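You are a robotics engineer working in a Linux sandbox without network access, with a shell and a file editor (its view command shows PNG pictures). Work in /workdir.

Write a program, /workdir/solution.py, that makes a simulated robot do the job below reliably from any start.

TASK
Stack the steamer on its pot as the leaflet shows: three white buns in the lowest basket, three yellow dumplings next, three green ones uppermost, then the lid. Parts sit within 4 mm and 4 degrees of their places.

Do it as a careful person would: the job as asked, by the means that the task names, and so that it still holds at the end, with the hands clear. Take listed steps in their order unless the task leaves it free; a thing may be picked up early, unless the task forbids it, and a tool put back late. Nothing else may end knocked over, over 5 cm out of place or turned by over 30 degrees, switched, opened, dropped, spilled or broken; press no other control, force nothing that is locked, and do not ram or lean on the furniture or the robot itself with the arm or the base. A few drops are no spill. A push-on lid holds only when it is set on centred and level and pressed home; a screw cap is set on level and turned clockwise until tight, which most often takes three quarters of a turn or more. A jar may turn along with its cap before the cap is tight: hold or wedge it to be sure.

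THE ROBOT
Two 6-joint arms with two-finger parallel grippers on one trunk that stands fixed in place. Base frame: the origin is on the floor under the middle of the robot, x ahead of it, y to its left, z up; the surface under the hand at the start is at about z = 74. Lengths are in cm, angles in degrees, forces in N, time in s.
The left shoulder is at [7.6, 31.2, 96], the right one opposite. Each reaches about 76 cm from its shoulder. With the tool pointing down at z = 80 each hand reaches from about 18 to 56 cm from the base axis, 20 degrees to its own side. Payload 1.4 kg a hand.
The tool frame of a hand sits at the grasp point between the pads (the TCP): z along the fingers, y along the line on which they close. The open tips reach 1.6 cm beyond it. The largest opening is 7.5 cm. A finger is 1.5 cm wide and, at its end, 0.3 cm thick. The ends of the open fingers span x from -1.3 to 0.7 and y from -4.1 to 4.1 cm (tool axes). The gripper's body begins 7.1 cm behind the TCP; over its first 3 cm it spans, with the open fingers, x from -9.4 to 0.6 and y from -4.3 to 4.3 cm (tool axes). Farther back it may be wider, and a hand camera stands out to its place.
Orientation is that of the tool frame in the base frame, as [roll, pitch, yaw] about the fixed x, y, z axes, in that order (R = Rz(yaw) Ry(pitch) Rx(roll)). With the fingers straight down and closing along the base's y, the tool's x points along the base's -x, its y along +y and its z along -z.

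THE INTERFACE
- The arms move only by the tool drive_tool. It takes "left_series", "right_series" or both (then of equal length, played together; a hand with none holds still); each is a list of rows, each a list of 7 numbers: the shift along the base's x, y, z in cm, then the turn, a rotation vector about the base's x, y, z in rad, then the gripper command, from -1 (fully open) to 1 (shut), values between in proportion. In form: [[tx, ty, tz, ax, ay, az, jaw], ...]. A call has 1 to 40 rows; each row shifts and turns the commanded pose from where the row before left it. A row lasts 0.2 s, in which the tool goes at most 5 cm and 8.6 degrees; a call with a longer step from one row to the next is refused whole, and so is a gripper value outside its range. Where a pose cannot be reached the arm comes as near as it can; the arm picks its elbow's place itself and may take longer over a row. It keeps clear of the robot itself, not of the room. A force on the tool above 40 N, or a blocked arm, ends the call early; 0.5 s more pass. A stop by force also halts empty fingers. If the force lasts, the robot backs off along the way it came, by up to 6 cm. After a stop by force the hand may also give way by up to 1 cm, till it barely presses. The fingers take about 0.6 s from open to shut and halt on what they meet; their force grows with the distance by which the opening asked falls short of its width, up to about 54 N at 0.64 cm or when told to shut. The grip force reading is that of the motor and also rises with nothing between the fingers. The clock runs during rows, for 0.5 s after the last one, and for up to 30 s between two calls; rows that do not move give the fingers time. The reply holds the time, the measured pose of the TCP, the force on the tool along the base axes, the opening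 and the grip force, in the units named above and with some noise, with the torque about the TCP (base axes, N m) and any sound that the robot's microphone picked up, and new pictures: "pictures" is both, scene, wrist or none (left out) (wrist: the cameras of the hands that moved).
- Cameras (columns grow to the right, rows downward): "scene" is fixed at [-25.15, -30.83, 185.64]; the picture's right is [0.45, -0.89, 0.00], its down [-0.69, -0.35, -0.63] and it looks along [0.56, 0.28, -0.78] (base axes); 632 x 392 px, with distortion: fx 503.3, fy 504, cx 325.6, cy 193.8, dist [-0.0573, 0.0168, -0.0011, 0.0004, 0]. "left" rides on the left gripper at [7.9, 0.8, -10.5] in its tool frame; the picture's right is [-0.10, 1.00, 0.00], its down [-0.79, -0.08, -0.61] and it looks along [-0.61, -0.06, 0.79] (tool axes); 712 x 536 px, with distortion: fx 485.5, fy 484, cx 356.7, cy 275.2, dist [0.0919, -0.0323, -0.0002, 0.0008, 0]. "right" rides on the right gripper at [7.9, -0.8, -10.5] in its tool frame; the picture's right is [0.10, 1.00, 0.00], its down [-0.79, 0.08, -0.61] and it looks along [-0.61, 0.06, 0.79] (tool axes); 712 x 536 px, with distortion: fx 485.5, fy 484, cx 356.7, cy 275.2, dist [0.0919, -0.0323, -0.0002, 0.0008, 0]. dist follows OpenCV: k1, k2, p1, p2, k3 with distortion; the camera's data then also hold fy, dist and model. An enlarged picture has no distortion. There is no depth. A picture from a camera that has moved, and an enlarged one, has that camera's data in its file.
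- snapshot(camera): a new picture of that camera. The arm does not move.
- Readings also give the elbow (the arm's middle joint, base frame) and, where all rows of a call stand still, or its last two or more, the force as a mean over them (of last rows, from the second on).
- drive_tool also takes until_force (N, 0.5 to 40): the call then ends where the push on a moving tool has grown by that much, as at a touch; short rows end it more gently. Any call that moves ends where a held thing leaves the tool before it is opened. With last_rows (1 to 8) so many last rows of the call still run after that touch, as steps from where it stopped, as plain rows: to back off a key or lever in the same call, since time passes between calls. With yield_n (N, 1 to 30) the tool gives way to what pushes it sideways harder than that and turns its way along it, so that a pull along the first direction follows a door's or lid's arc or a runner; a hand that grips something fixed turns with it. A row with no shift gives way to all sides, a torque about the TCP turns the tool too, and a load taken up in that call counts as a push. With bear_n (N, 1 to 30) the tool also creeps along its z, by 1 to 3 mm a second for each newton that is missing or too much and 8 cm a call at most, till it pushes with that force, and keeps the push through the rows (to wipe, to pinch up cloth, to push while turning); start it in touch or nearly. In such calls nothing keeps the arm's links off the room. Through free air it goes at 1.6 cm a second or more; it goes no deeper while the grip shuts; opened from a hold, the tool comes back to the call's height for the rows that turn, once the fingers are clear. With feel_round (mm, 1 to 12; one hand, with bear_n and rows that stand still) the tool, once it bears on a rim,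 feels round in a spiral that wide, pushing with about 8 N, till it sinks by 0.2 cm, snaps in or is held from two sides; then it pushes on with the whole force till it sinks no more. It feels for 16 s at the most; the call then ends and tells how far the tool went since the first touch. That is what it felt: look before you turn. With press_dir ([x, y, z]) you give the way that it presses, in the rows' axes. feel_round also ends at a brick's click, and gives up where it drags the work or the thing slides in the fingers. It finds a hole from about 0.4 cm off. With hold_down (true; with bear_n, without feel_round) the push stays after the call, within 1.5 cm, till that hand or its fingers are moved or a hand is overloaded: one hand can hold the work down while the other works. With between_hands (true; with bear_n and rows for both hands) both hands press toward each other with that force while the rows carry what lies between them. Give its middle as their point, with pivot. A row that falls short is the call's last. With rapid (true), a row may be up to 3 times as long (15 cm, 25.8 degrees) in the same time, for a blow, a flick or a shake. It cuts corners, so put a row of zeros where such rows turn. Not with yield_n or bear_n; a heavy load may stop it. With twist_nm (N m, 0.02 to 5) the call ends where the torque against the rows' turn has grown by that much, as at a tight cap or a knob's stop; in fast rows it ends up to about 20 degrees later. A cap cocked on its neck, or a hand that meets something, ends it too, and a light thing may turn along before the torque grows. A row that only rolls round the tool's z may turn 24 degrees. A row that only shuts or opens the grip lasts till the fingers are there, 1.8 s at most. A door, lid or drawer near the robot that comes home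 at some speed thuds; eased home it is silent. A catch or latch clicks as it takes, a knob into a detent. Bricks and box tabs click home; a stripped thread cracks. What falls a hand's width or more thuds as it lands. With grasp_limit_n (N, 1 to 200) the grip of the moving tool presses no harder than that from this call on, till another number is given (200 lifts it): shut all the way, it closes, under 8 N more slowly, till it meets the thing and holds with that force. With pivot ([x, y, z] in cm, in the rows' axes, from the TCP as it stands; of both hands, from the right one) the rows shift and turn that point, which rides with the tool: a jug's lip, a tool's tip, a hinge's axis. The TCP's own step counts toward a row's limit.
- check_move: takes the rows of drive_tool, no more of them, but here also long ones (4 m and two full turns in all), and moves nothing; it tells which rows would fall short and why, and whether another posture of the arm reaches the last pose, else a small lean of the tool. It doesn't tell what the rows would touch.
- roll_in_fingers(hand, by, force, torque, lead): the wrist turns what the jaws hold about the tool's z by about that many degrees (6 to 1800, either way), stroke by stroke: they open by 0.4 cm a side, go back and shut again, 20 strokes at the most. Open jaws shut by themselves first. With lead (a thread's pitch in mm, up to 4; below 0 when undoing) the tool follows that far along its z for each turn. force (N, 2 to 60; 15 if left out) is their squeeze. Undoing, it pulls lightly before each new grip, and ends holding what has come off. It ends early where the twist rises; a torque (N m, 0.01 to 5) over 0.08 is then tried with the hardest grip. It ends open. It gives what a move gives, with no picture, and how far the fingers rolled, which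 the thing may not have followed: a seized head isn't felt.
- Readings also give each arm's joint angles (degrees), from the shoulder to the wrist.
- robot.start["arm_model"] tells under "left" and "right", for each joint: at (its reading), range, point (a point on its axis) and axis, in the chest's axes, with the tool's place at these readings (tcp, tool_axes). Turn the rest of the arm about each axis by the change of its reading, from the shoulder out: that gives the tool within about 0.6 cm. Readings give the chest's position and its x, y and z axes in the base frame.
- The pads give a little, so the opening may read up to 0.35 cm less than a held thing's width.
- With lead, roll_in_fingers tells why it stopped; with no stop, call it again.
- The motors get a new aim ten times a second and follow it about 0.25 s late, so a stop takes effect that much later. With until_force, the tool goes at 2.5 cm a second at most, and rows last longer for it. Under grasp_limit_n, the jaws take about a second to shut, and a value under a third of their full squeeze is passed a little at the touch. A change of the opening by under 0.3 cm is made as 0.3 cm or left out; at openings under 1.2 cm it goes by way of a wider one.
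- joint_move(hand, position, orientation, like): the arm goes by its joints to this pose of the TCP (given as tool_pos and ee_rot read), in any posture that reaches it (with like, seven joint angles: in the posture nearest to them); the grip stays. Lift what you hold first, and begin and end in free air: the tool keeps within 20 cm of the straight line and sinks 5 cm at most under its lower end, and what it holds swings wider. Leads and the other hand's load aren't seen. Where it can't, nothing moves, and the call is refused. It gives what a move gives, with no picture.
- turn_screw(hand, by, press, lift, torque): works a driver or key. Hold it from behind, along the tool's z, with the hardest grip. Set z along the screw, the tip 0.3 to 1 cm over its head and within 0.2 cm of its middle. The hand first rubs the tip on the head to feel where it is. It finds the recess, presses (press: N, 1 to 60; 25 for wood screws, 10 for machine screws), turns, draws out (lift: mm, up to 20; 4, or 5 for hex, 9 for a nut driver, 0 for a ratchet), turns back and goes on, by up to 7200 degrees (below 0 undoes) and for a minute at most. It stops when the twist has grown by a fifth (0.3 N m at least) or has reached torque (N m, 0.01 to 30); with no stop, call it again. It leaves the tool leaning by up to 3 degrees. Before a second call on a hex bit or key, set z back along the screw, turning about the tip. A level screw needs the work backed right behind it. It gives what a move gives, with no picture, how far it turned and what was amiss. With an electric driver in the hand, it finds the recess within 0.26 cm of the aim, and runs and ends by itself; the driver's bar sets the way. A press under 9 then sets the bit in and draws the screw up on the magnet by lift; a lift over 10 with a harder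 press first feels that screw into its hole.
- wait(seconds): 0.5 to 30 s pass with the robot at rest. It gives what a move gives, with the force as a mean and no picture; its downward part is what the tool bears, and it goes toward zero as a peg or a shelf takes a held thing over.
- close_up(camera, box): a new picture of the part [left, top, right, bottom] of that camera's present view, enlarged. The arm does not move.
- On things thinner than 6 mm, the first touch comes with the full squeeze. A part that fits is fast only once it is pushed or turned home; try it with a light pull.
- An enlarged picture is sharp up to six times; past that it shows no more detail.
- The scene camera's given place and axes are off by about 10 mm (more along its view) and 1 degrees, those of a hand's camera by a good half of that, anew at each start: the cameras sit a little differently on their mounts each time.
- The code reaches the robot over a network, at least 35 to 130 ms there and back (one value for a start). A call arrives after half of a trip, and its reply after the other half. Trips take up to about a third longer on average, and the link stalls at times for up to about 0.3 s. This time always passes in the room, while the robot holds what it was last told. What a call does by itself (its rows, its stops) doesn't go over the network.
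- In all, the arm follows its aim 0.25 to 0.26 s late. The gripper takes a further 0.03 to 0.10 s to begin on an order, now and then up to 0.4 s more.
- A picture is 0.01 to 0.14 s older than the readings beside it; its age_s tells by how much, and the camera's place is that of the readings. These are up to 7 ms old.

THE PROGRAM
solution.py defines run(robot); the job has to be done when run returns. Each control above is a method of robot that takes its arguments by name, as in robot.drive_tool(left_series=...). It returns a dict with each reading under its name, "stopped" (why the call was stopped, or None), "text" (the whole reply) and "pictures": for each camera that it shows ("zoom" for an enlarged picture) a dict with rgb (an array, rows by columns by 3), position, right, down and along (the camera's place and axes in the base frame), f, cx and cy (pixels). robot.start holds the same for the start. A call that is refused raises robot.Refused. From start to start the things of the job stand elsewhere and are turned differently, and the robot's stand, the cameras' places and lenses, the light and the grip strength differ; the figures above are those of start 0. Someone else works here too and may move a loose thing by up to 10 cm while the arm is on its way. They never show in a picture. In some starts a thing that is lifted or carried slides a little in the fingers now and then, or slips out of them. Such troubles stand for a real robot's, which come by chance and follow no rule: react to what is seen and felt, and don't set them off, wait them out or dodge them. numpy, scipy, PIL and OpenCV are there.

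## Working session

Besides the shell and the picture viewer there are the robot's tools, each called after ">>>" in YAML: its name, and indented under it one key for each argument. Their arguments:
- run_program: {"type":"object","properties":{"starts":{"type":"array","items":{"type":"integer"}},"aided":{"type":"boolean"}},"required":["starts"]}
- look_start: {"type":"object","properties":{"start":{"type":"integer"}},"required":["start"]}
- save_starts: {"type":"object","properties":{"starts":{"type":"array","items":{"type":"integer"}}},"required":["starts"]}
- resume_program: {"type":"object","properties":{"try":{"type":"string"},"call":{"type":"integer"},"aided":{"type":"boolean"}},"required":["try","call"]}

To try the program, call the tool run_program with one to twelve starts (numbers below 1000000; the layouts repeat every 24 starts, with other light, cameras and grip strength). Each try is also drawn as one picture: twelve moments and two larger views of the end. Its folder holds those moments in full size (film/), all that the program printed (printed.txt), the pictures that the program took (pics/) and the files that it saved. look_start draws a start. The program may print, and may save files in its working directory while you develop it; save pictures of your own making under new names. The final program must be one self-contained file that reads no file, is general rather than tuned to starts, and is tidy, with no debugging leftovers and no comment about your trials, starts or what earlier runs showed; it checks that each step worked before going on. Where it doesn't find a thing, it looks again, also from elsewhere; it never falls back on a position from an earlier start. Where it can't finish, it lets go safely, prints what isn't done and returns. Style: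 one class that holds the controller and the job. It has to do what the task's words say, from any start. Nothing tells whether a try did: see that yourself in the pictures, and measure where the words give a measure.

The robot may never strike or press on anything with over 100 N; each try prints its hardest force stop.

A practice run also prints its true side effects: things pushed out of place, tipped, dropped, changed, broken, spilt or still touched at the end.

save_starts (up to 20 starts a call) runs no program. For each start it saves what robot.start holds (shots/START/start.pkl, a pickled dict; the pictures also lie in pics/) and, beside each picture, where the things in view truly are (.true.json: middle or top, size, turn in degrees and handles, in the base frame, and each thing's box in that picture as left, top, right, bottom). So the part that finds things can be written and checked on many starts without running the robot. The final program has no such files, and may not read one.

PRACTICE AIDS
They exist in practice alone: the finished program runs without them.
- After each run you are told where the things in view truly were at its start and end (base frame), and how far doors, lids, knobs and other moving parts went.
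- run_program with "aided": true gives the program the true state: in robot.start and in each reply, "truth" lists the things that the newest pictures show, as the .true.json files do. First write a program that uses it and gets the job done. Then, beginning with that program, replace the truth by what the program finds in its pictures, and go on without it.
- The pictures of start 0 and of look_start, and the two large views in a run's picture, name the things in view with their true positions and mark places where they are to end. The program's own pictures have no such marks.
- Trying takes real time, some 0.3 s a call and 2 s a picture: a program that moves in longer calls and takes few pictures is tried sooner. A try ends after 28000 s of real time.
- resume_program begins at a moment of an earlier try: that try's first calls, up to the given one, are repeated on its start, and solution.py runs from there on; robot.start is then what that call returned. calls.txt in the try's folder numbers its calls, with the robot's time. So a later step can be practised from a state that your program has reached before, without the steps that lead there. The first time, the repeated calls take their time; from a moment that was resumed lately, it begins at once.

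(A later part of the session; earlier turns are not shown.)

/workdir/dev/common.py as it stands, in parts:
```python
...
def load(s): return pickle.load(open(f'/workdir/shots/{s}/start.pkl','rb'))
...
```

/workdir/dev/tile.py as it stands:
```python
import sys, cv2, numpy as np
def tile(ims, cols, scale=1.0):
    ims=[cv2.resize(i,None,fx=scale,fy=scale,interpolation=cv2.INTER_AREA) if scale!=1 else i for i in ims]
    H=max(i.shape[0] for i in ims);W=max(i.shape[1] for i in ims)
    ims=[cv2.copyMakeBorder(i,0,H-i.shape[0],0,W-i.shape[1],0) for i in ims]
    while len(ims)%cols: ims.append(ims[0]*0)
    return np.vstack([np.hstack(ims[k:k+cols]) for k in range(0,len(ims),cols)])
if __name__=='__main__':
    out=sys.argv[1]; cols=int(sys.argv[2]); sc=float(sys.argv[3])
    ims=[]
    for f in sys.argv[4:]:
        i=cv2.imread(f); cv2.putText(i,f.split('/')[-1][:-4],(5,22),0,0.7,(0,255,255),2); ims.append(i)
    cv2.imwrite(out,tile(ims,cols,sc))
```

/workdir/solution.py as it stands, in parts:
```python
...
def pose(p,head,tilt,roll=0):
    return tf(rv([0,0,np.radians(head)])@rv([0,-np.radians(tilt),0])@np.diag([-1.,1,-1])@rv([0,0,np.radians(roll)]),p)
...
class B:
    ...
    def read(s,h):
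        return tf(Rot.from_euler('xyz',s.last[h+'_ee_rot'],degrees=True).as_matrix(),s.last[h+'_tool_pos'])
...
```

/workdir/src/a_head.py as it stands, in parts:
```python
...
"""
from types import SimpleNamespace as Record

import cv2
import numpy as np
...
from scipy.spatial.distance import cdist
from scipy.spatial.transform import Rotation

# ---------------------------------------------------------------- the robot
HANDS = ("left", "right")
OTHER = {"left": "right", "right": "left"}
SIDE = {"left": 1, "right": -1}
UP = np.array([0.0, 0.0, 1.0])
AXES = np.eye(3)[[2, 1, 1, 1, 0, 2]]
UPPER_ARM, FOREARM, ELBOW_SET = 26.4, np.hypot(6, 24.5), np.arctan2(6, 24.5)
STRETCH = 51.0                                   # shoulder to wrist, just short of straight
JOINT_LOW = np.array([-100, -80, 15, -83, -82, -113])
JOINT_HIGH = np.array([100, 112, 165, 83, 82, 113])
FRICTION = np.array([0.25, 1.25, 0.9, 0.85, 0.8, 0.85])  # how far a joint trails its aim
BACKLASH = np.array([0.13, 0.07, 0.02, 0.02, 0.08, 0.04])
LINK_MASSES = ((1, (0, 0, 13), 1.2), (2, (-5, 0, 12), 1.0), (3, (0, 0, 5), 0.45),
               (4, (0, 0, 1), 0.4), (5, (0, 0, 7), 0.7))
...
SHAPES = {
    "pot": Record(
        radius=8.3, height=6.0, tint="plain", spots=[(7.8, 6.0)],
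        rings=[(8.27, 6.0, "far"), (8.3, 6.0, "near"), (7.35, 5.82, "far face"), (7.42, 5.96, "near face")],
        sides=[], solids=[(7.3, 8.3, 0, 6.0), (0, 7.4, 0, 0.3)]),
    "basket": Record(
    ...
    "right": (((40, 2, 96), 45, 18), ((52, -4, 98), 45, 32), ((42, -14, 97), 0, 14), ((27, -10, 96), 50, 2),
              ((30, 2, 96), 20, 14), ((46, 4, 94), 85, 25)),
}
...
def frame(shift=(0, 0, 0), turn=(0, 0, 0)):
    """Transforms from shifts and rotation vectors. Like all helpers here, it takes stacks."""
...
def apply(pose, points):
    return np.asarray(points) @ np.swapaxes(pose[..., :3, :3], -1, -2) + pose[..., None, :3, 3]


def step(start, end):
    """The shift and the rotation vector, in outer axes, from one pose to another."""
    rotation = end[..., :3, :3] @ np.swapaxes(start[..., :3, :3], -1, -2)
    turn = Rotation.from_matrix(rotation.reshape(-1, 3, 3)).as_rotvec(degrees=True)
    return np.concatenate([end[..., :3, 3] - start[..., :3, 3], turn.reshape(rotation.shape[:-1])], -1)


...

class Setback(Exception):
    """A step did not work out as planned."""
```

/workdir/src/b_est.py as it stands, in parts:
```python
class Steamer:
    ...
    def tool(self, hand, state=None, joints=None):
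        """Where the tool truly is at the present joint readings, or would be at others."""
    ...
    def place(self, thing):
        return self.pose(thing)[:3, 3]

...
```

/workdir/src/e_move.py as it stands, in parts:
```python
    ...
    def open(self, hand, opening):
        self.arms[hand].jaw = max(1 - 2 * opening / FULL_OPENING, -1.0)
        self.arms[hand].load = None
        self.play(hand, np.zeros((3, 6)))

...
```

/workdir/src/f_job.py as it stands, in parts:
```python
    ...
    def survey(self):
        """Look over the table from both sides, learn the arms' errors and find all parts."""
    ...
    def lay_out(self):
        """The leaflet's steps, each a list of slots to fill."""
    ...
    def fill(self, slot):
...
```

View /workdir/dev/t.png

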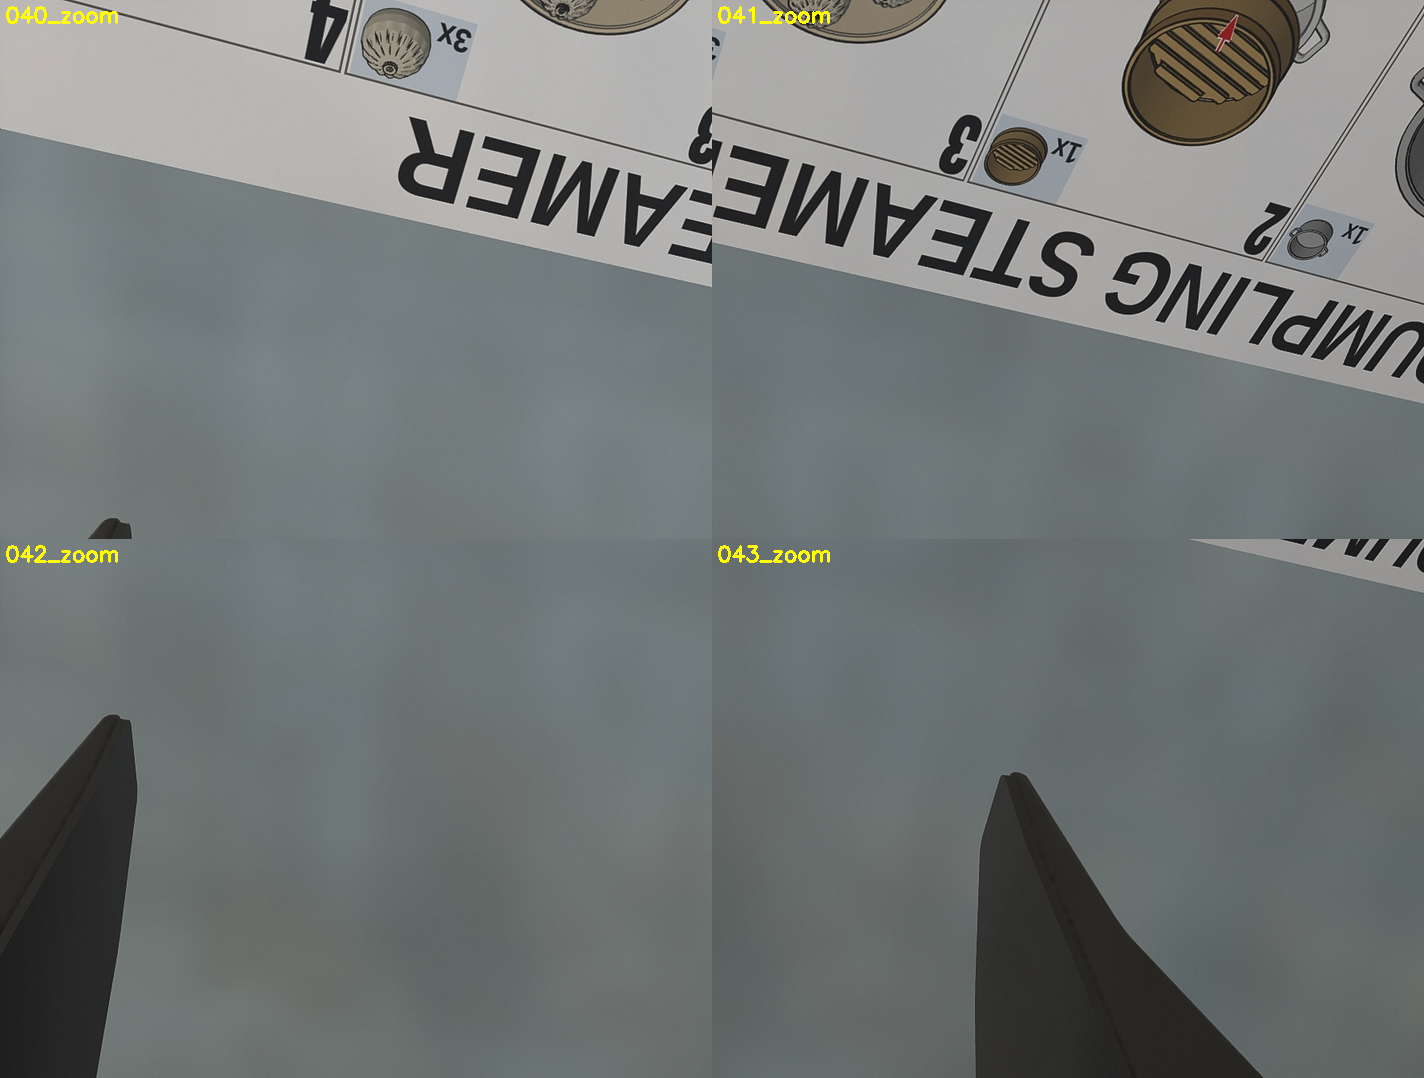

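```bash
cd /workdir; python dev/tile.py dev/t.png 2 1 runs/003_start9/pics/00[1-4]_zoom.png;  python dev/tile.py dev/t2.png 2 1 runs/003_start9/pics/00[5-8]_zoom.png
```

```text
(no output)
```

View /workdir/dev/t.png

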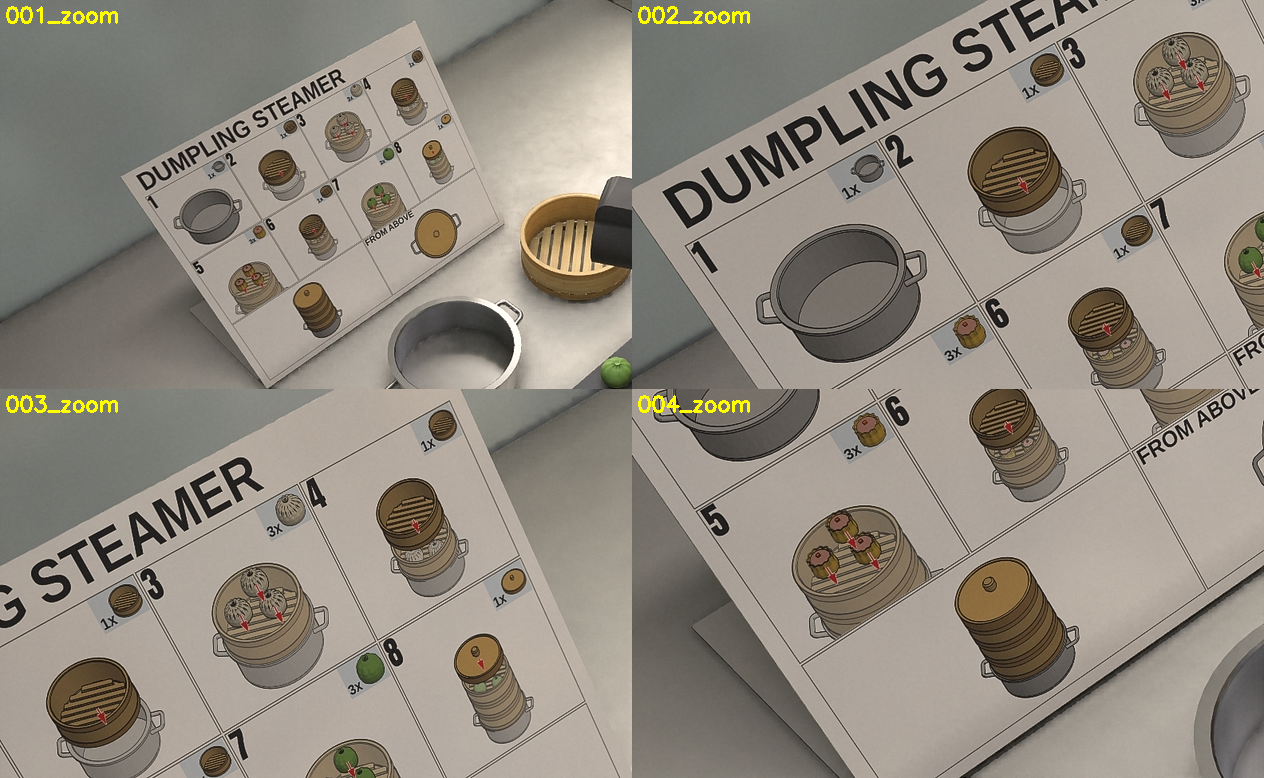

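```bash
cd /workdir; cat > src/z_dev.py <<'EOF'


# ======================================================================== DEV
import pickle, time, traceback
np.set_printoptions(precision=2, suppress=True, linewidth=190)
KIND = {'steamer pot': 'pot', 'steamer basket': 'basket', 'steamer lid': 'lid', 'pork bun': 'bun', 'shumai dumpling': 'shumai', 'cabbage dumpling': 'green'}
LOG = open('dev.log', 'w')
def log(*a):
    print(*a, file=LOG, flush=True)
_print = print
def print(*a, **k):
    _print(*a, **{'file': LOG, 'flush': True, **k})
def overlay(v):
    im = v.rgb[..., ::-1].copy()
    cs, _ = cv2.findContours(v.clear, cv2.RETR_LIST, cv2.CHAIN_APPROX_SIMPLE); cv2.drawContours(im, cs, -1, (255, 128, 0), 1)
    for th, sup, odd, n, px, f in getattr(v, 'log', []):
        for u, k in zip(px, f): cv2.circle(im, tuple((u * 16).astype(int).tolist()), 14, (0, 0, 255) if k else (255, 0, 255), -1, cv2.LINE_AA, 4)
        cv2.putText(im, '%s %.2f %.0f' % (th.kind[:2], sup, odd), tuple((px.mean(0) - (35, 0)).astype(int).tolist()), 0, .5, (255, 0, 0) if sup > .55 and odd < 40 else (0, 255, 255), 2)
    return im
class Spy:
    def __init__(s, robot):
        s.r = robot; s.start = robot.start; s.Refused = robot.Refused; s.n = 0; s.truth = None; s.clock = 0; s.last = robot.start
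    def __getattr__(s, name):
        def call(**k):
            r = getattr(s.r, name)(**k); s.n += 1
            if name == 'snapshot': s.truth = r.get('truth')
            if 'clock' in r: s.clock = r['clock']; s.last = r
            return r
        return call
class Dev(Steamer):
    shots = 0; moves = []
    def develop(self, hand, picture):
        v = super().develop(hand, picture); v.rgb = np.asarray(picture['rgb']); v.truth = self.robot.truth; v.n = self.robot.n; return v
    def true_of(self, v, th):
        c = [t for t in v.truth or [] if KIND.get(t['name']) == th.kind]
        mid = apply(self.pose(th), [(0, 0, SHAPES[th.kind].height / 2)])[0]
        if not c: return None, mid
        t = min(c, key=lambda t: norm(np.array(t['centre']) - mid - getattr(self, 'gauge', 0)))
        return (t if norm(np.array(t['centre']) - mid) < 6 else None), mid
    def study(self, v):
        v.log = []
        super().study(v)
        if self.pot is not None:
            im = overlay(v); cv2.imwrite('v%03d.jpg' % v.n, im, [cv2.IMWRITE_JPEG_QUALITY, 85])
            s = []
            t, mid = self.true_of(v, self.pot)
            if t: self.gauge = np.array(t['centre']) - mid
            for th, sup, odd, n, px, f in v.log:
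                x = '%s%s %.2f/%.0f' % (th.kind[:2], '*' if th.hand else '', sup, odd) + ('' if any(th is o for o in v.seen) else ' MISS')
                t, mid = self.true_of(v, th)
                if t and (th.hand or norm(mid[:2] - self.place(self.pot)[:2]) < 8 or norm(mid - self.tool(v.hand)[:3, 3]) < 10):
                    x += ' e%s tl%.0f/%s' % ((mid + getattr(self, 'gauge', 0) - t['centre']).round(2), np.degrees(np.arccos(min(1, self.pose(th)[2, 2]))), t['tilt'])
                    s.append(x)
                elif 'MISS' in x or not v.truth and th.hand: s.append(x)
            print('   look', v.n, v.hand[0], 't%.0f' % self.robot.clock, len(v.seen), '|', ' | '.join(s))
        return v
    def drive(self, hand, path, pace, lead=1.0):
        q0 = self.posture[hand].joints; a0 = self.arms[hand].aim
        super().drive(hand, path, pace, lead)
        self.moves.append(dict(hand=hand, q0=q0, a0=a0, path=np.array(path), q=self.posture[hand].joints, aim=self.arms[hand].aim, n=self.robot.n, load=self.arms[hand].load and self.arms[hand].load.kind))
    def settle(self, hand, goal, tolerance, point=(0, 0, 0), tries=7):
        n = self.robot.n; e0 = step(self.tool(hand) @ frame(point), goal @ frame(point))
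        ok = super().settle(hand, goal, tolerance, point, tries)
        print('   settle', self.robot.n, ok, self.robot.n - n, e0, '->', step(self.tool(hand) @ frame(point), goal @ frame(point)))
        return ok
def run(robot):
    S = Dev(Spy(robot)); t0 = time.process_time()
    try:
        EXPERIMENT(S) if 'EXPERIMENT' in globals() else S.run()
    except Exception:
        print(traceback.format_exc()); _print(traceback.format_exc()[-600:])
    pickle.dump(S.moves, open('moves.pkl', 'wb'))
    _print('calls', S.robot.n, 'clock', S.robot.clock, 'cpu %.0f' % (time.process_time() - t0))
EOF
python - <<'EOF'
import re
p='/workdir/src/a_head.py'; s=open(p).read()
s=s.replace("((46, 4, 94), 85, 25)","((44, 2, 94), 80, 25)")
s=s.replace('''class Setback(Exception):''','''class Record(SimpleNamespace):
    """A bundle of named values, equal only to itself."""
    __eq__, __ne__, __hash__ = object.__eq__, object.__ne__, object.__hash__


class Setback(Exception):''') if False else s
s=s.replace('''from types import SimpleNamespace as Record

import cv2''','''from argparse import Namespace

import cv2''') if False else s
s=s.replace('''from types import SimpleNamespace as Record

import cv2''','''import cv2''')
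s=s.replace('''from scipy.spatial.transform import Rotation

''','''from scipy.spatial.transform import Rotation


class Record:
    """A bundle of named values."""

    def __init__(self, **values):
        self.__dict__.update(values)


class Setback(Exception):
    """A step did not work out as planned."""


''',1)
s=s[:s.rindex('class Setback(Exception):')]
open(p,'w').write(s)
EOF
tail -5 src/a_head.py
cat > mk.sh <<'EOF'
#!/bin/bash
# usage: mk.sh [experiment file]
cd /workdir; cat src/[a-y]_*.py src/z_dev.py $1 > solution.py; python -c "import ast;ast.parse(open('solution.py').read())"
EOF
chmod +x mk.sh
cat > dev/x1.py <<'EOF'

def EXPERIMENT(S):
    S.survey()
    print([(t.kind, S.place(t).round(1)) for t in S.things], S.handles)
    steps = S.lay_out()
    S.fill(steps[0][0])
    S.fill(steps[1][0])
    S.fill(steps[2][0])
    S.fill(steps[3][0])
    S.fill(steps[4][0])
    S.fill(steps[5][0])
    S.fill(steps[6][0])
EOF
./mk.sh dev/x1.py; cd dev; python t8.py 0
```

```text
    before, at, after = (slope[rows, best + k] for k in range(3))
    shift = 0.25 * (before - after) / np.minimum(before - 2 * at + after, -1e-6)
    return offsets[best + 1] + np.clip(shift, -0.25, 0.25), peaks[rows, best] & (at > view.grain)


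left ((27, 44, 98), 0, 10) [ 31.95  -4.05 107.53  68.02   5.27  31.56] 2.996756404495258
left ((44, 20, 98), -35, 12) [-15.16  25.97  71.64  71.08   4.05  19.44] 2.3832577638380315
left ((50, 30, 94), -70, 15) [ 0.06 37.69 62.25 74.84 14.08 69.42] 1.6323302530186
left ((58, 34, 97), 5, 32) [ 4.33 37.53 59.92 50.55 -0.35 -0.56] 3.506495249017334
left ((60, 20, 96), -10, 35) [-10.55  41.95  55.96  47.1   -0.32  -0.45] 2.8348504345342675
left ((52, 8, 98), -35, 25) [-24.97  45.01  42.66  67.67   4.22   9.11] 1.008562373971067
left ((36, 8, 95), -75, 12) [-37.06  20.96  85.46  64.06   7.34  37.33] 3.788262164037744
right ((28, -30, 98), 0, 10) [  0.   -11.05 113.63  67.42  -0.     0.  ] 3.1167690690961707
right ((40, 2, 96), 45, 18) [43.23 38.64 56.93 66.44 -0.55 -1.69] 2.9949237718605204
right ((52, -4, 98), 45, 32) [ 27.85  41.34  51.06  56.76  -8.99 -14.66] 2.0847743914091836
right ((42, -14, 97), 0, 14) [23.82 24.11 76.65 66.39  5.61 23.18] 3.322574244793569
right ((27, -10, 96), 50, 2) [44.35 11.74 95.84 70.43 -0.2  -5.65] 2.5135090616337834
right ((30, 2, 96), 20, 14) [52.94 25.76 76.48 65.94  7.56 32.15] 3.4123196799460347
right ((44, 2, 94), 80, 25) [ 37.75  42.61  55.47  62.88 -16.51 -39.47] 2.756925701066862
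start 0 14
  basket [72. 38.] l merit 1.80 open 4.0 tilt 44.0 lean 0.0 heads [30. 30.] room [1.94 3.34] gap [3.28] [2.48] 0.3s
  bun    [60. 22.] l merit 0.77 open 7.2 tilt 52.0 lean 0.0 heads [-42. -15.] room [10.19  2.73] gap [0.5] [0.35] 0.7s
  bun    [54. 16.] r merit -0.97 open 7.2 tilt 56.0 lean 0.0 heads [60. 45.] room [3.53 1.13] gap [-0.19] [-0.05] 1.1s
  bun    [41. 12.] l merit -1.07 open 7.2 tilt 54.0 lean 0.0 heads [-30. -21.] room [3.42 9.77] gap [0.53] [-0.22] 1.4s
  basket [80. 16.] l merit 0.91 open 4.0 tilt 60.0 lean 24.0 heads [17. 19.] room [0.85 8.25] gap [1.43] [3.06] 0.3s
  shumai [59. 29.] l merit 0.90 open 6.2 tilt 56.0 lean 0.0 heads [  0. -15.] room [9.62 3.33] gap [0.66] [0.44] 0.6s
  shumai [48. 10.] r merit 0.03 open 6.2 tilt 58.0 lean 0.0 heads [66. 39.] room [11.63  1.42] gap [0.06] [0.11] 1.3s
  shumai [35.  6.] l merit -1.02 open 6.2 tilt 46.0 lean 0.0 heads [-42.  -9.] room [3.83 5.2 ] gap [0.52] [-0.22] 1.4s
  basket [ 46. -16.] l merit 1.67 open 4.0 tilt 56.0 lean 0.0 heads [-18. -83.] room [1.7  2.64] gap [1.61] [2.91] 0.3s
  green  [53. 23.] l merit 0.47 open 6.6 tilt 56.0 lean 0.0 heads [ -6. -21.] room [7.1 2.5] gap [0.51] [0.26] 0.8s
  green  [47. 18.] l merit -1.18 open 6.6 tilt 54.0 lean 0.0 heads [-18. -51.] room [5.07 3.2 ] gap [0.48] [-0.24] 1.0s
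  green  [42.  5.] l merit -1.13 open 6.6 tilt 54.0 lean 0.0 heads [-36.  15.] room [5.83 3.07] gap [0.48] [-0.21] 1.4s
  lid    [28. -8.] l merit 1.85 open 5.0 tilt 56.0 lean 0.0 heads [-144.  -39.] room [1.23 2.53] gap [2.11] [5.25] 1.1s
```

>>> run_program:
  starts: [0]
  aided: true

```text
start 0: the program ran to its end; ended at 387 s after 235 calls; force stops 0; side effects: st basket2 is still touched; picture: runs/010_start0/film.png
truly, at the start (base frame, cm): steamer pot middle [63.3, 3.9, 77.0], turned -135.0 degrees; steamer basket middle [71.9, 37.6, 76.9], turned -135.0 degrees; pork bun middle [60.1, 21.7, 76.9], turned -96.0 degrees; pork bun middle [41.0, 12.0, 76.9], turned 104.0 degrees; pork bun middle [54.2, 16.0, 76.9], turned -16.0 degrees; steamer basket middle [80.5, 16.2, 76.9], turned -124.0 degrees; shumai dumpling middle [35.1, 6.3, 76.8], turned -176.0 degrees; shumai dumpling middle [58.8, 29.0, 76.8], turned -136.0 degrees; shumai dumpling middle [48.2, 10.3, 76.8], turned 64.0 degrees; steamer basket middle [46.4, -15.9, 76.9], turned -70.0 degrees; cabbage dumpling middle [52.8, 23.3, 76.8], turned -56.0 degrees; cabbage dumpling middle [42.3, 4.7, 76.8], turned 144.0 degrees; cabbage dumpling middle [46.9, 17.6, 76.8], turned 24.0 degrees; steamer lid middle [27.6, -7.6, 76.9], turned -133.0 degrees; dumpling board middle [49.1, 15.4, 74.6], turned -136.0 degrees
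truly, at the end (base frame, cm): steamer basket middle [63.4, 3.7, 82.1], turned -134.0 degrees; pork bun middle [41.0, 12.0, 76.9], turned 104.0 degrees; pork bun middle [54.2, 16.0, 76.9], turned -16.0 degrees; steamer basket middle [63.4, 3.7, 87.1], turned -134.0 degrees; shumai dumpling middle [35.1, 6.3, 76.8], turned -176.0 degrees; shumai dumpling middle [65.9, 1.0, 87.0], turned -96.0 degrees; steamer basket middle [41.8, -7.8, 94.3], turned -71.0 degrees; cabbage dumpling middle [52.8, 23.3, 76.8], turned -56.0 degrees; cabbage dumpling middle [42.3, 4.7, 76.8], turned 144.0 degrees; cabbage dumpling middle [46.9, 17.6, 76.8], turned 24.0 degrees; steamer lid middle [27.6, -7.6, 76.9], turned -133.0 degrees; steamer leaflet middle [76.0, -20.6, 87.3], turned -129.0 degrees; dumpling board middle [49.1, 15.4, 74.6], turned -136.0 degrees; knurled nut middle [20.5, -48.8, 74.7], turned -135.0 degrees
1]
left hand out of reach, approached as far as the arm can: row 12 (row 12: the arm would meet the other arm; short by 1.7 cm and 0.0 degrees)
right_tool_pos: [53.26, -9.43, 104.13]
right_ee_rot: [-178.4, 37.2, -122.5]
right_wrist_force: [-8.2, -2.0, -3.8]
right_torque: [-0.02, -0.08, -0.08]
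right_gripper_width: 7.5
right_grip_force: 0.0
right_joint angles: [19.4, 40.0, 0.0, 40.2, 68.1, 69.5, -31.6]
right_elbow: [23.9, -23.71, 116.19]
left joints allow a turn about the tool's z of: [0.0, -90.0]
chest position: [-0.0, 0.0, 95.99]
chest axes: [[1.0, 0.0, 0.0], [0.0, 1.0, 0.0], [0.0, 0.0, 1.0]]

calls 235 clock 386.6 cpu 28
```

```bash
cd /workdir; cat runs/010_start0/dev.log | cut -c1-260
```

```text
discover basket [ 46.45 -15.2   74.  ] 0.84 7 0
discover basket [80.4  17.35 74.  ] 0.84 7 0
discover basket [71.3 38.7 74. ] 0.75 3 0
discover lid [27.9 -7.5 74. ] 0.76 3 0
discover pot [63.25  4.75 74.  ] 0.81 9 0
discover green [52.4 24.  75.2] 0.8 7 0
discover green [46.45 18.05 75.2 ] 0.8 6 0
discover green [42.25  5.1  75.2 ] 0.78 4 0
discover shumai [48.2  11.05 75.2 ] 0.84 7 0
discover shumai [34.9  6.5 75.2] 0.83 5 0
discover shumai [58.   29.95 75.2 ] 0.81 6 0
discover bun [53.8  16.65 75.2 ] 0.86 7 0
discover bun [40.85 12.45 75.2 ] 0.85 6 0
discover bun [59.75 22.6  75.2 ] 0.83 7 0
[('basket', array([ 46.9, -15.3,  74. ])), ('basket', array([80.2, 17.6, 74. ])), ('basket', array([71.1, 38.7, 74. ])), ('lid', array([28. , -7.5, 74. ])), ('pot', array([63.3,  4.9, 74. ])), ('green', array([52.3, 24. , 75.2])), ('green', array([46.5, 18.1, 
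plan basket [71.1 38.7 74. ] left 1.81 4.0 tilt 40.0 lean 0.0 heads -30.0 -30.0
   look 45 l t89 2 | ba 0.90/1 e[-0.75  0.15  0.01] tl0/0
   settle 46 True 1 [ 0.06 -0.52 -0.55 -0.25  0.12 -0.7 ] -> [-0.17 -0.14 -0.42 -0.3   0.49 -0.33]
   look 49 l t94 2 | ba 0.71/8 e[-0.75  0.15  0.  ] tl0/0
   settle 50 True 1 [ 0.01  0.08 -1.37 -0.05  0.43  0.12] -> [-0.01  0.1  -0.06 -0.03  0.17  0.15]
closed basket 0.62 [-0.04  0.15 -0.1   0.14  0.26  0.26]
   look 55 l t104 1 | 
   look 58 l t113 0 | 
   look 60 r t114 9 | po 0.84/4 e[0. 0. 0.] tl0/0 | ba* 0.83/1 e[ 0.02  0.   -0.04] tl2/3
   look 63 r t117 11 | po 0.88/1 e[0. 0. 0.] tl0/0 | ba* 0.91/1 e[-0.   -0.03  0.01] tl1/1
   settle 66 True 2 [ 0.43 -0.16  0.34 -0.42 -1.15 -0.17] -> [ 0.02  0.04  0.48  0.02 -0.21 -0.21]
   settle 73 False 7 [ 0.02  0.04 -0.92  0.02 -0.21 -0.21] -> [ 0.24 -0.2   0.4  -0.7  -1.1  -0.49]
   look 75 r t133 10 | po 0.88/0 e[0. 0. 0.] tl0/0 | ba* 0.93/0 e[ 0.02 -0.11  0.06] tl1/1
   settle 76 True 1 [ 0.24 -0.21 -0.06 -0.49 -1.12 -0.49] -> [ 0.05  0.   -0.03  0.07 -0.88 -0.18]
   settle 83 False 7 [ 0.05  0.   -0.68  0.07 -0.88 -0.18] -> [ 0.06  0.05  0.22 -0.58 -0.81 -0.44]
   look 86 r t147 9 | ba* 0.83/8 e[-0.04 -0.23 -0.04] tl1/1
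seated? [ -0.24  -0.4    0.06  -0.96  -0.83 -41.02]
   look 91 r t154 11 | ba 0.87/0 e[-0.06 -0.12  0.05] tl0/0 | po 0.84/2 e[0. 0. 0.] tl0/0
placed basket [0.35 0.05 0.11 0.78]
plan bun [59.6 22.5 75.2] left 0.85 7.199999999999999 tilt 50.0 lean 0.0 heads 60.0 -14.0
   look 96 l t166 3 | bu 0.93/3 e[-0.41 -0.11 -0.01] tl0/0 | sh 0.83/1 e[-0.53 -0.08  0.  ] tl0/0
   settle 98 True 2 [-0.47  0.41 -0.93  0.44  1.37  0.35] -> [ 0.02  0.11 -0.37  0.31  0.05  0.24]
   look 101 l t172 2 | bu 0.77/1 e[-0.42 -0.11 -0.01] tl0/0 | sh 0.74/0 e[-0.54 -0.08 -0.  ] tl0/0
   settle 105 True 4 [-0.21  0.13 -1.29  0.56  0.77  0.12] -> [ 0.03  0.09  0.02  1.76 -0.49  0.14]
closed bun 4.03 [-0.24  0.14 -0.04  1.88  0.28  0.13]
   look 110 l t187 3 | sh 0.94/1 e[-0.53 -0.08  0.  ] tl0/0 | bu* 0.83/5 e[-0.25  0.05  0.01] tl1/1
   look 114 l t198 2 | ba 0.98/1 e[-0.08 -0.16  0.08] tl0/0 | bu* 0.86/5 e[ 0.51 -0.38 -0.11] tl1/1
   look 116 r t200 9 | po 0.70/0 e[0. 0. 0.] tl0/0 | ba 0.93/1 e[-0.08 -0.13  0.08] tl0/0
   settle 118 True 2 [-0.18 -0.38  0.31  0.18 -0.52 -0.82] -> [ 0.05 -0.07  0.54  0.03 -0.67 -0.54]
   look 121 r t207 9 | po 0.76/0 e[0. 0. 0.] tl0/0 | ba 0.96/1 e[-0.08 -0.12  0.07] tl0/0
   settle 126 True 5 [ 0.01  0.1  -1.04  0.07 -0.22 -0.12] -> [-0.01 -0.03 -0.08  0.24 -0.69 -0.07]
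   look 131 r t223 10 | po 0.72/1 e[0. 0. 0.] tl0/0 | ba 0.94/0 e[-0.07 -0.11  0.06] tl0/0 | bu 0.81/3 e[0.78 0.24 0.63] tl1/0
placed bun [0.29 0.47 0.79 0.  ]
plan basket [80.1 17.4 74. ] left 1.01 4.0 tilt 60.0 lean 24.0 heads 17.0 19.0
   look 136 l t232 1 | ba 0.77/21 e[-0.21  0.36  0.  ] tl0/0
   settle 138 True 2 [-0.11  0.58 -0.49 -0.14  0.46  0.65] -> [ 0.01  0.14 -0.29 -0.22 -0.15  0.3 ]
   look 141 l t239 0 | 
   settle 144 True 3 [-0.13 -0.06 -1.36 -0.15  0.34  0.09] -> [ 0.12  0.13  0.03  0.14 -0.61  0.85]
closed basket 0.55 [ 0.32  0.06  0.27  0.08 -1.44  0.87]
   look 149 l t251 0 | 
   look 152 l t257 0 | 
   look 154 r t259 6 | ba 0.70/2 e[-0.07 -0.11  0.06] tl0/0 | ba* 0.88/2 e[-0.03 -0.1   0.11] tl3/3
   look 157 r t262 7 | ba 0.87/1 e[ 0.03 -0.11  0.06] tl0/0 | bu 0.63/4 e[0.75 0.21 0.54] tl1/0 | ba* 0.88/2 e[ 0.01 -0.08  0.06] tl1/2
   settle 160 True 2 [ 0.36 -0.17  0.49 -0.39 -0.82 -0.05] -> [ 0.09 -0.03  0.28 -0.05 -0.15 -0.02]
   settle 167 False 7 [ 0.09 -0.03 -1.12 -0.05 -0.15 -0.02] -> [-0.06  0.09  0.07 -0.38 -0.37 -0.16]
   look 169 r t277 6 | ba 0.82/1 e[ 0.03 -0.1   0.06] tl0/0 | ba* 0.88/1 e[ 0.   -0.04  0.11] tl1/1
   settle 172 True 3 [-0.11  0.12 -0.35 -0.48 -0.26 -0.15] -> [ 0.01  0.    0.03 -0.03 -0.97 -0.21]
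   settle 179 False 7 [ 0.01  0.   -0.62 -0.03 -0.97 -0.21] -> [ 0.05 -0.08  0.   -0.3  -0.54 -0.13]
   look 182 r t293 6 | ba 0.74/4 e[ 0.03 -0.1   0.06] tl0/0 | ba* 0.93/0 e[0.1  0.03 0.05] tl0/0
seated? [  0.11  -0.07  -0.01   0.24  -0.01 -57.11]
   look 187 r t300 6 | ba 0.66/3 e[ 0.02 -0.1   0.07] tl0/0 | ba 0.90/0 e[0.08 0.02 0.04] tl0/0
placed basket [0.11 0.03 0.15 0.28]
plan shumai [58.2 29.7 75.2] left 0.98 6.2 tilt 56.0 lean 0.0 heads -48.0 -14.0
   look 192 l t312 5 | ba 0.85/4 e[ 0.03 -0.1   0.08] tl0/0 | ba 0.76/1 e[0.08 0.01 0.1 ] tl0/0 | gr 0.87/14 e[-0.34 -0.25 -0.07] tl0/0 | sh 0.95/3 e[-0.46 -0.06  0.01] tl0/0
   settle 193 True 1 [-0.33  0.12 -0.55 -0.5   0.6  -0.38] -> [-0.15  0.13 -0.43 -0.46  0.03 -0.43]
   look 196 l t317 4 | ba 0.76/3 e[ 0.03 -0.11  0.09] tl0/0 | ba 0.69/5 e[ 0.08 -0.02  0.09] tl0/0 | gr 1.00/2 e[-0.34 -0.25 -0.07] tl0/0 | sh 0.85/2 e[-0.45 -0.06  0.01] tl0/0
   settle 197 True 1 [-0.46 -0.15 -1.05 -0.47  0.4  -0.58] -> [-0.08  0.01 -0.14  0.14 -0.65 -0.34]
closed shumai 3.08 [-0.03  0.05 -0.13  0.44 -0.64 -0.14]
   look 202 l t327 5 | ba 0.85/1 e[ 0.03 -0.11  0.1 ] tl0/0 | ba 0.76/1 e[ 0.07 -0.02  0.09] tl0/0 | gr 0.81/2 e[-0.34 -0.24 -0.08] tl0/0 | sh* 0.98/13 e[-0.25 -0.4   0.21] tl2/1
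   look 205 l t336 2 | ba 1.00/8 e[ 0.07 -0.03  0.07] tl0/0 | sh* 0.98/7 e[ 0.86 -0.3   0.12] tl1/3
   look 207 r t338 5 | ba 0.91/4 e[ 0.07 -0.03  0.06] tl0/0 | sh* 0.94/20 e[ 0.26 -0.1   0.15] tl1/3
   settle 208 True 1 [ 0.17 -0.31 -0.99  1.33 -0.17  0.05] -> [-0.04 -0.2  -0.34  1.36 -0.07  0.03]
   look 211 r t344 4 | ba 0.90/1 e[ 0.07 -0.02  0.06] tl0/0
   settle 214 True 3 [ 0.03  0.32 -1.17  0.58  0.21 -0.04] -> [-0.01 -0.07 -0.03  0.96 -1.18  0.7 ]
   look 219 r t357 5 | ba 0.93/1 e[ 0.07 -0.02  0.06] tl0/0 | sh 0.94/2 e[0.06 0.15 0.02] tl0/0
placed shumai [0.14 0.14 0.47 0.  ]
plan basket [ 46.8 -15.3  74. ] left 1.67 4.0 tilt 56.0 lean 0.0 heads -18.0 -84.0
   look 224 l t368 1 | 
   settle 225 True 1 [-0.02  0.33 -0.77  0.88  0.43  0.26] -> [ 0.09  0.1  -0.46  0.25 -0.38  0.54]
   look 228 l t373 1 | ba 0.90/2 e[ 0.45 -0.27 -0.01] tl0/0
   settle 229 True 1 [-0.09  0.36 -1.29  0.77  0.23  0.08] -> [ 0.05  0.03  0.02 -0.28 -0.36  0.04]
closed basket 0.66 [ 0.02  0.03  0.01 -0.29 -0.3  -0.02]
   look 234 l t383 0 | 
Traceback (most recent call last):
  File "solution.py", line 1482, in run
    EXPERIMENT(S) if 'EXPERIMENT' in globals() else S.run()
    ~~~~~~~~~~^^^
  File "solution.py", line 1496, in EXPERIMENT
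    S.fill(steps[4][0])
    ~~~~~~^^^^^^^^^^^^^
  File "solution.py", line 1378, in fill
    self.put(thing, slot)
    ~~~~~~~~^^^^^^^^^^^^^
  File "solution.py", line 1315, in put
    self.travel(hand, self.reach(hand, goal(slot.lift)))
    ~~~~~~~~~~~^^^^^^^^^^^^^^^^^^^^^^^^^^^^^^^^^^^^^^^^^
  File "solution.py", line 1098, in travel
    self.drive(hand, self.route(hand, joints), 2.5 if self.arms[hand].load else 4.0, lead=0.7)
    ~~~~~~~~~~^^^^^^^^^^^^^^^^^^^^^^^^^^^^^^^^^^^^^^^^^^^^^^^^^^^^^^^^^^^^^^^^^^^^^^^^^^^^^^^^
  File "solution.py", line 1472, in drive
    super().drive(hand, path, pace, lead)
    ~~~~~~~~~~~~~^^^^^^^^^^^^^^^^^^^^^^^^
  File "solution.py", line 1076, in drive
    self.play(hand, step(poses[:-1], poses[1:]), path)
    ~~~~~~~~~^^^^^^^^^^^^^^^^^^^^^^^^^^^^^^^^^^^^^^^^^
  File "solution.py", line 1055, in play
    raise Setback(f"the {hand} arm stopped short: {reply['stopped'] or reply['text']}")
<run_path>.Setback: the left arm stopped short: clock: 386.6
left_tool_pos: [38.87, -15.27, 97.79]
left_ee_rot: [-178.0, 55.1, 161.3]
left_wrist_force: [4.8, -10.1, 0.8]
left_torque: [-0.14, -0.07, 0.0]
left_gripper_width: 0.66
left_grip_force: 30.7
left_joint angles: [61.3, 32.8, 0.0, 76.2, 23.3, 121.9, 27.1]
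left_elbow: [13.79, 15.7, 118.21]
left hand out of reach, approached as far as the arm can: row 12 (row 12: the arm would meet the other arm; short by 1.7 cm and 0.0 degrees)
right_tool_pos: [53.26, -9.43, 104.13]
right_ee_rot: [-178.4, 37.2, -122.5]
right_wrist_force: [-8.2, -2.0, -3.8]
right_torque: [-0.02, -0.08, -0.08]
right_gripper_width: 7.5
right_grip_force: 0.0
right_joint angles: [19.4, 40.0, 0.0, 40.2, 68.1, 69.5, -31.6]
right_elbow: [23.9, -23.71, 116.19]
left joints allow a turn about the tool's z of: [0.0, -90.0]
chest position: [-0.0, 0.0, 95.99]
chest axes: [[1.0, 0.0, 0.0], [0.0, 1.0, 0.0], [0.0, 0.0, 1.0]]
```

View /workdir/runs/010_start0/film.png

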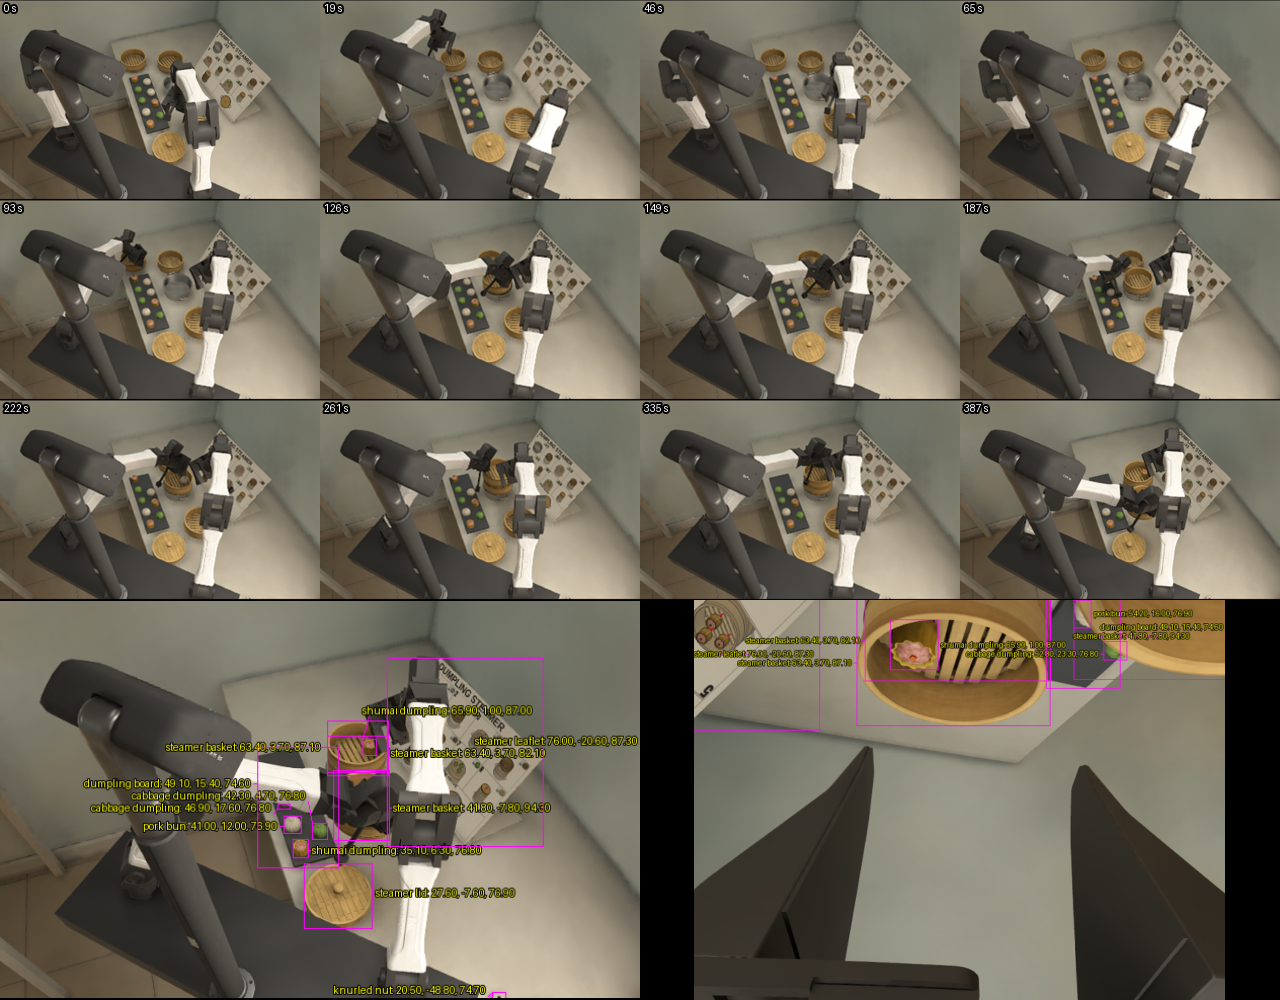

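```bash
cd /workdir/runs/010_start0; python ../../dev/tile.py ../../dev/t.png 3 0.75 v096.jpg v101.jpg v110.jpg v114.jpg v116.jpg v121.jpg v131.jpg v196.jpg v202.jpg v205.jpg v207.jpg v211.jpg
```

```text
(no output)
```

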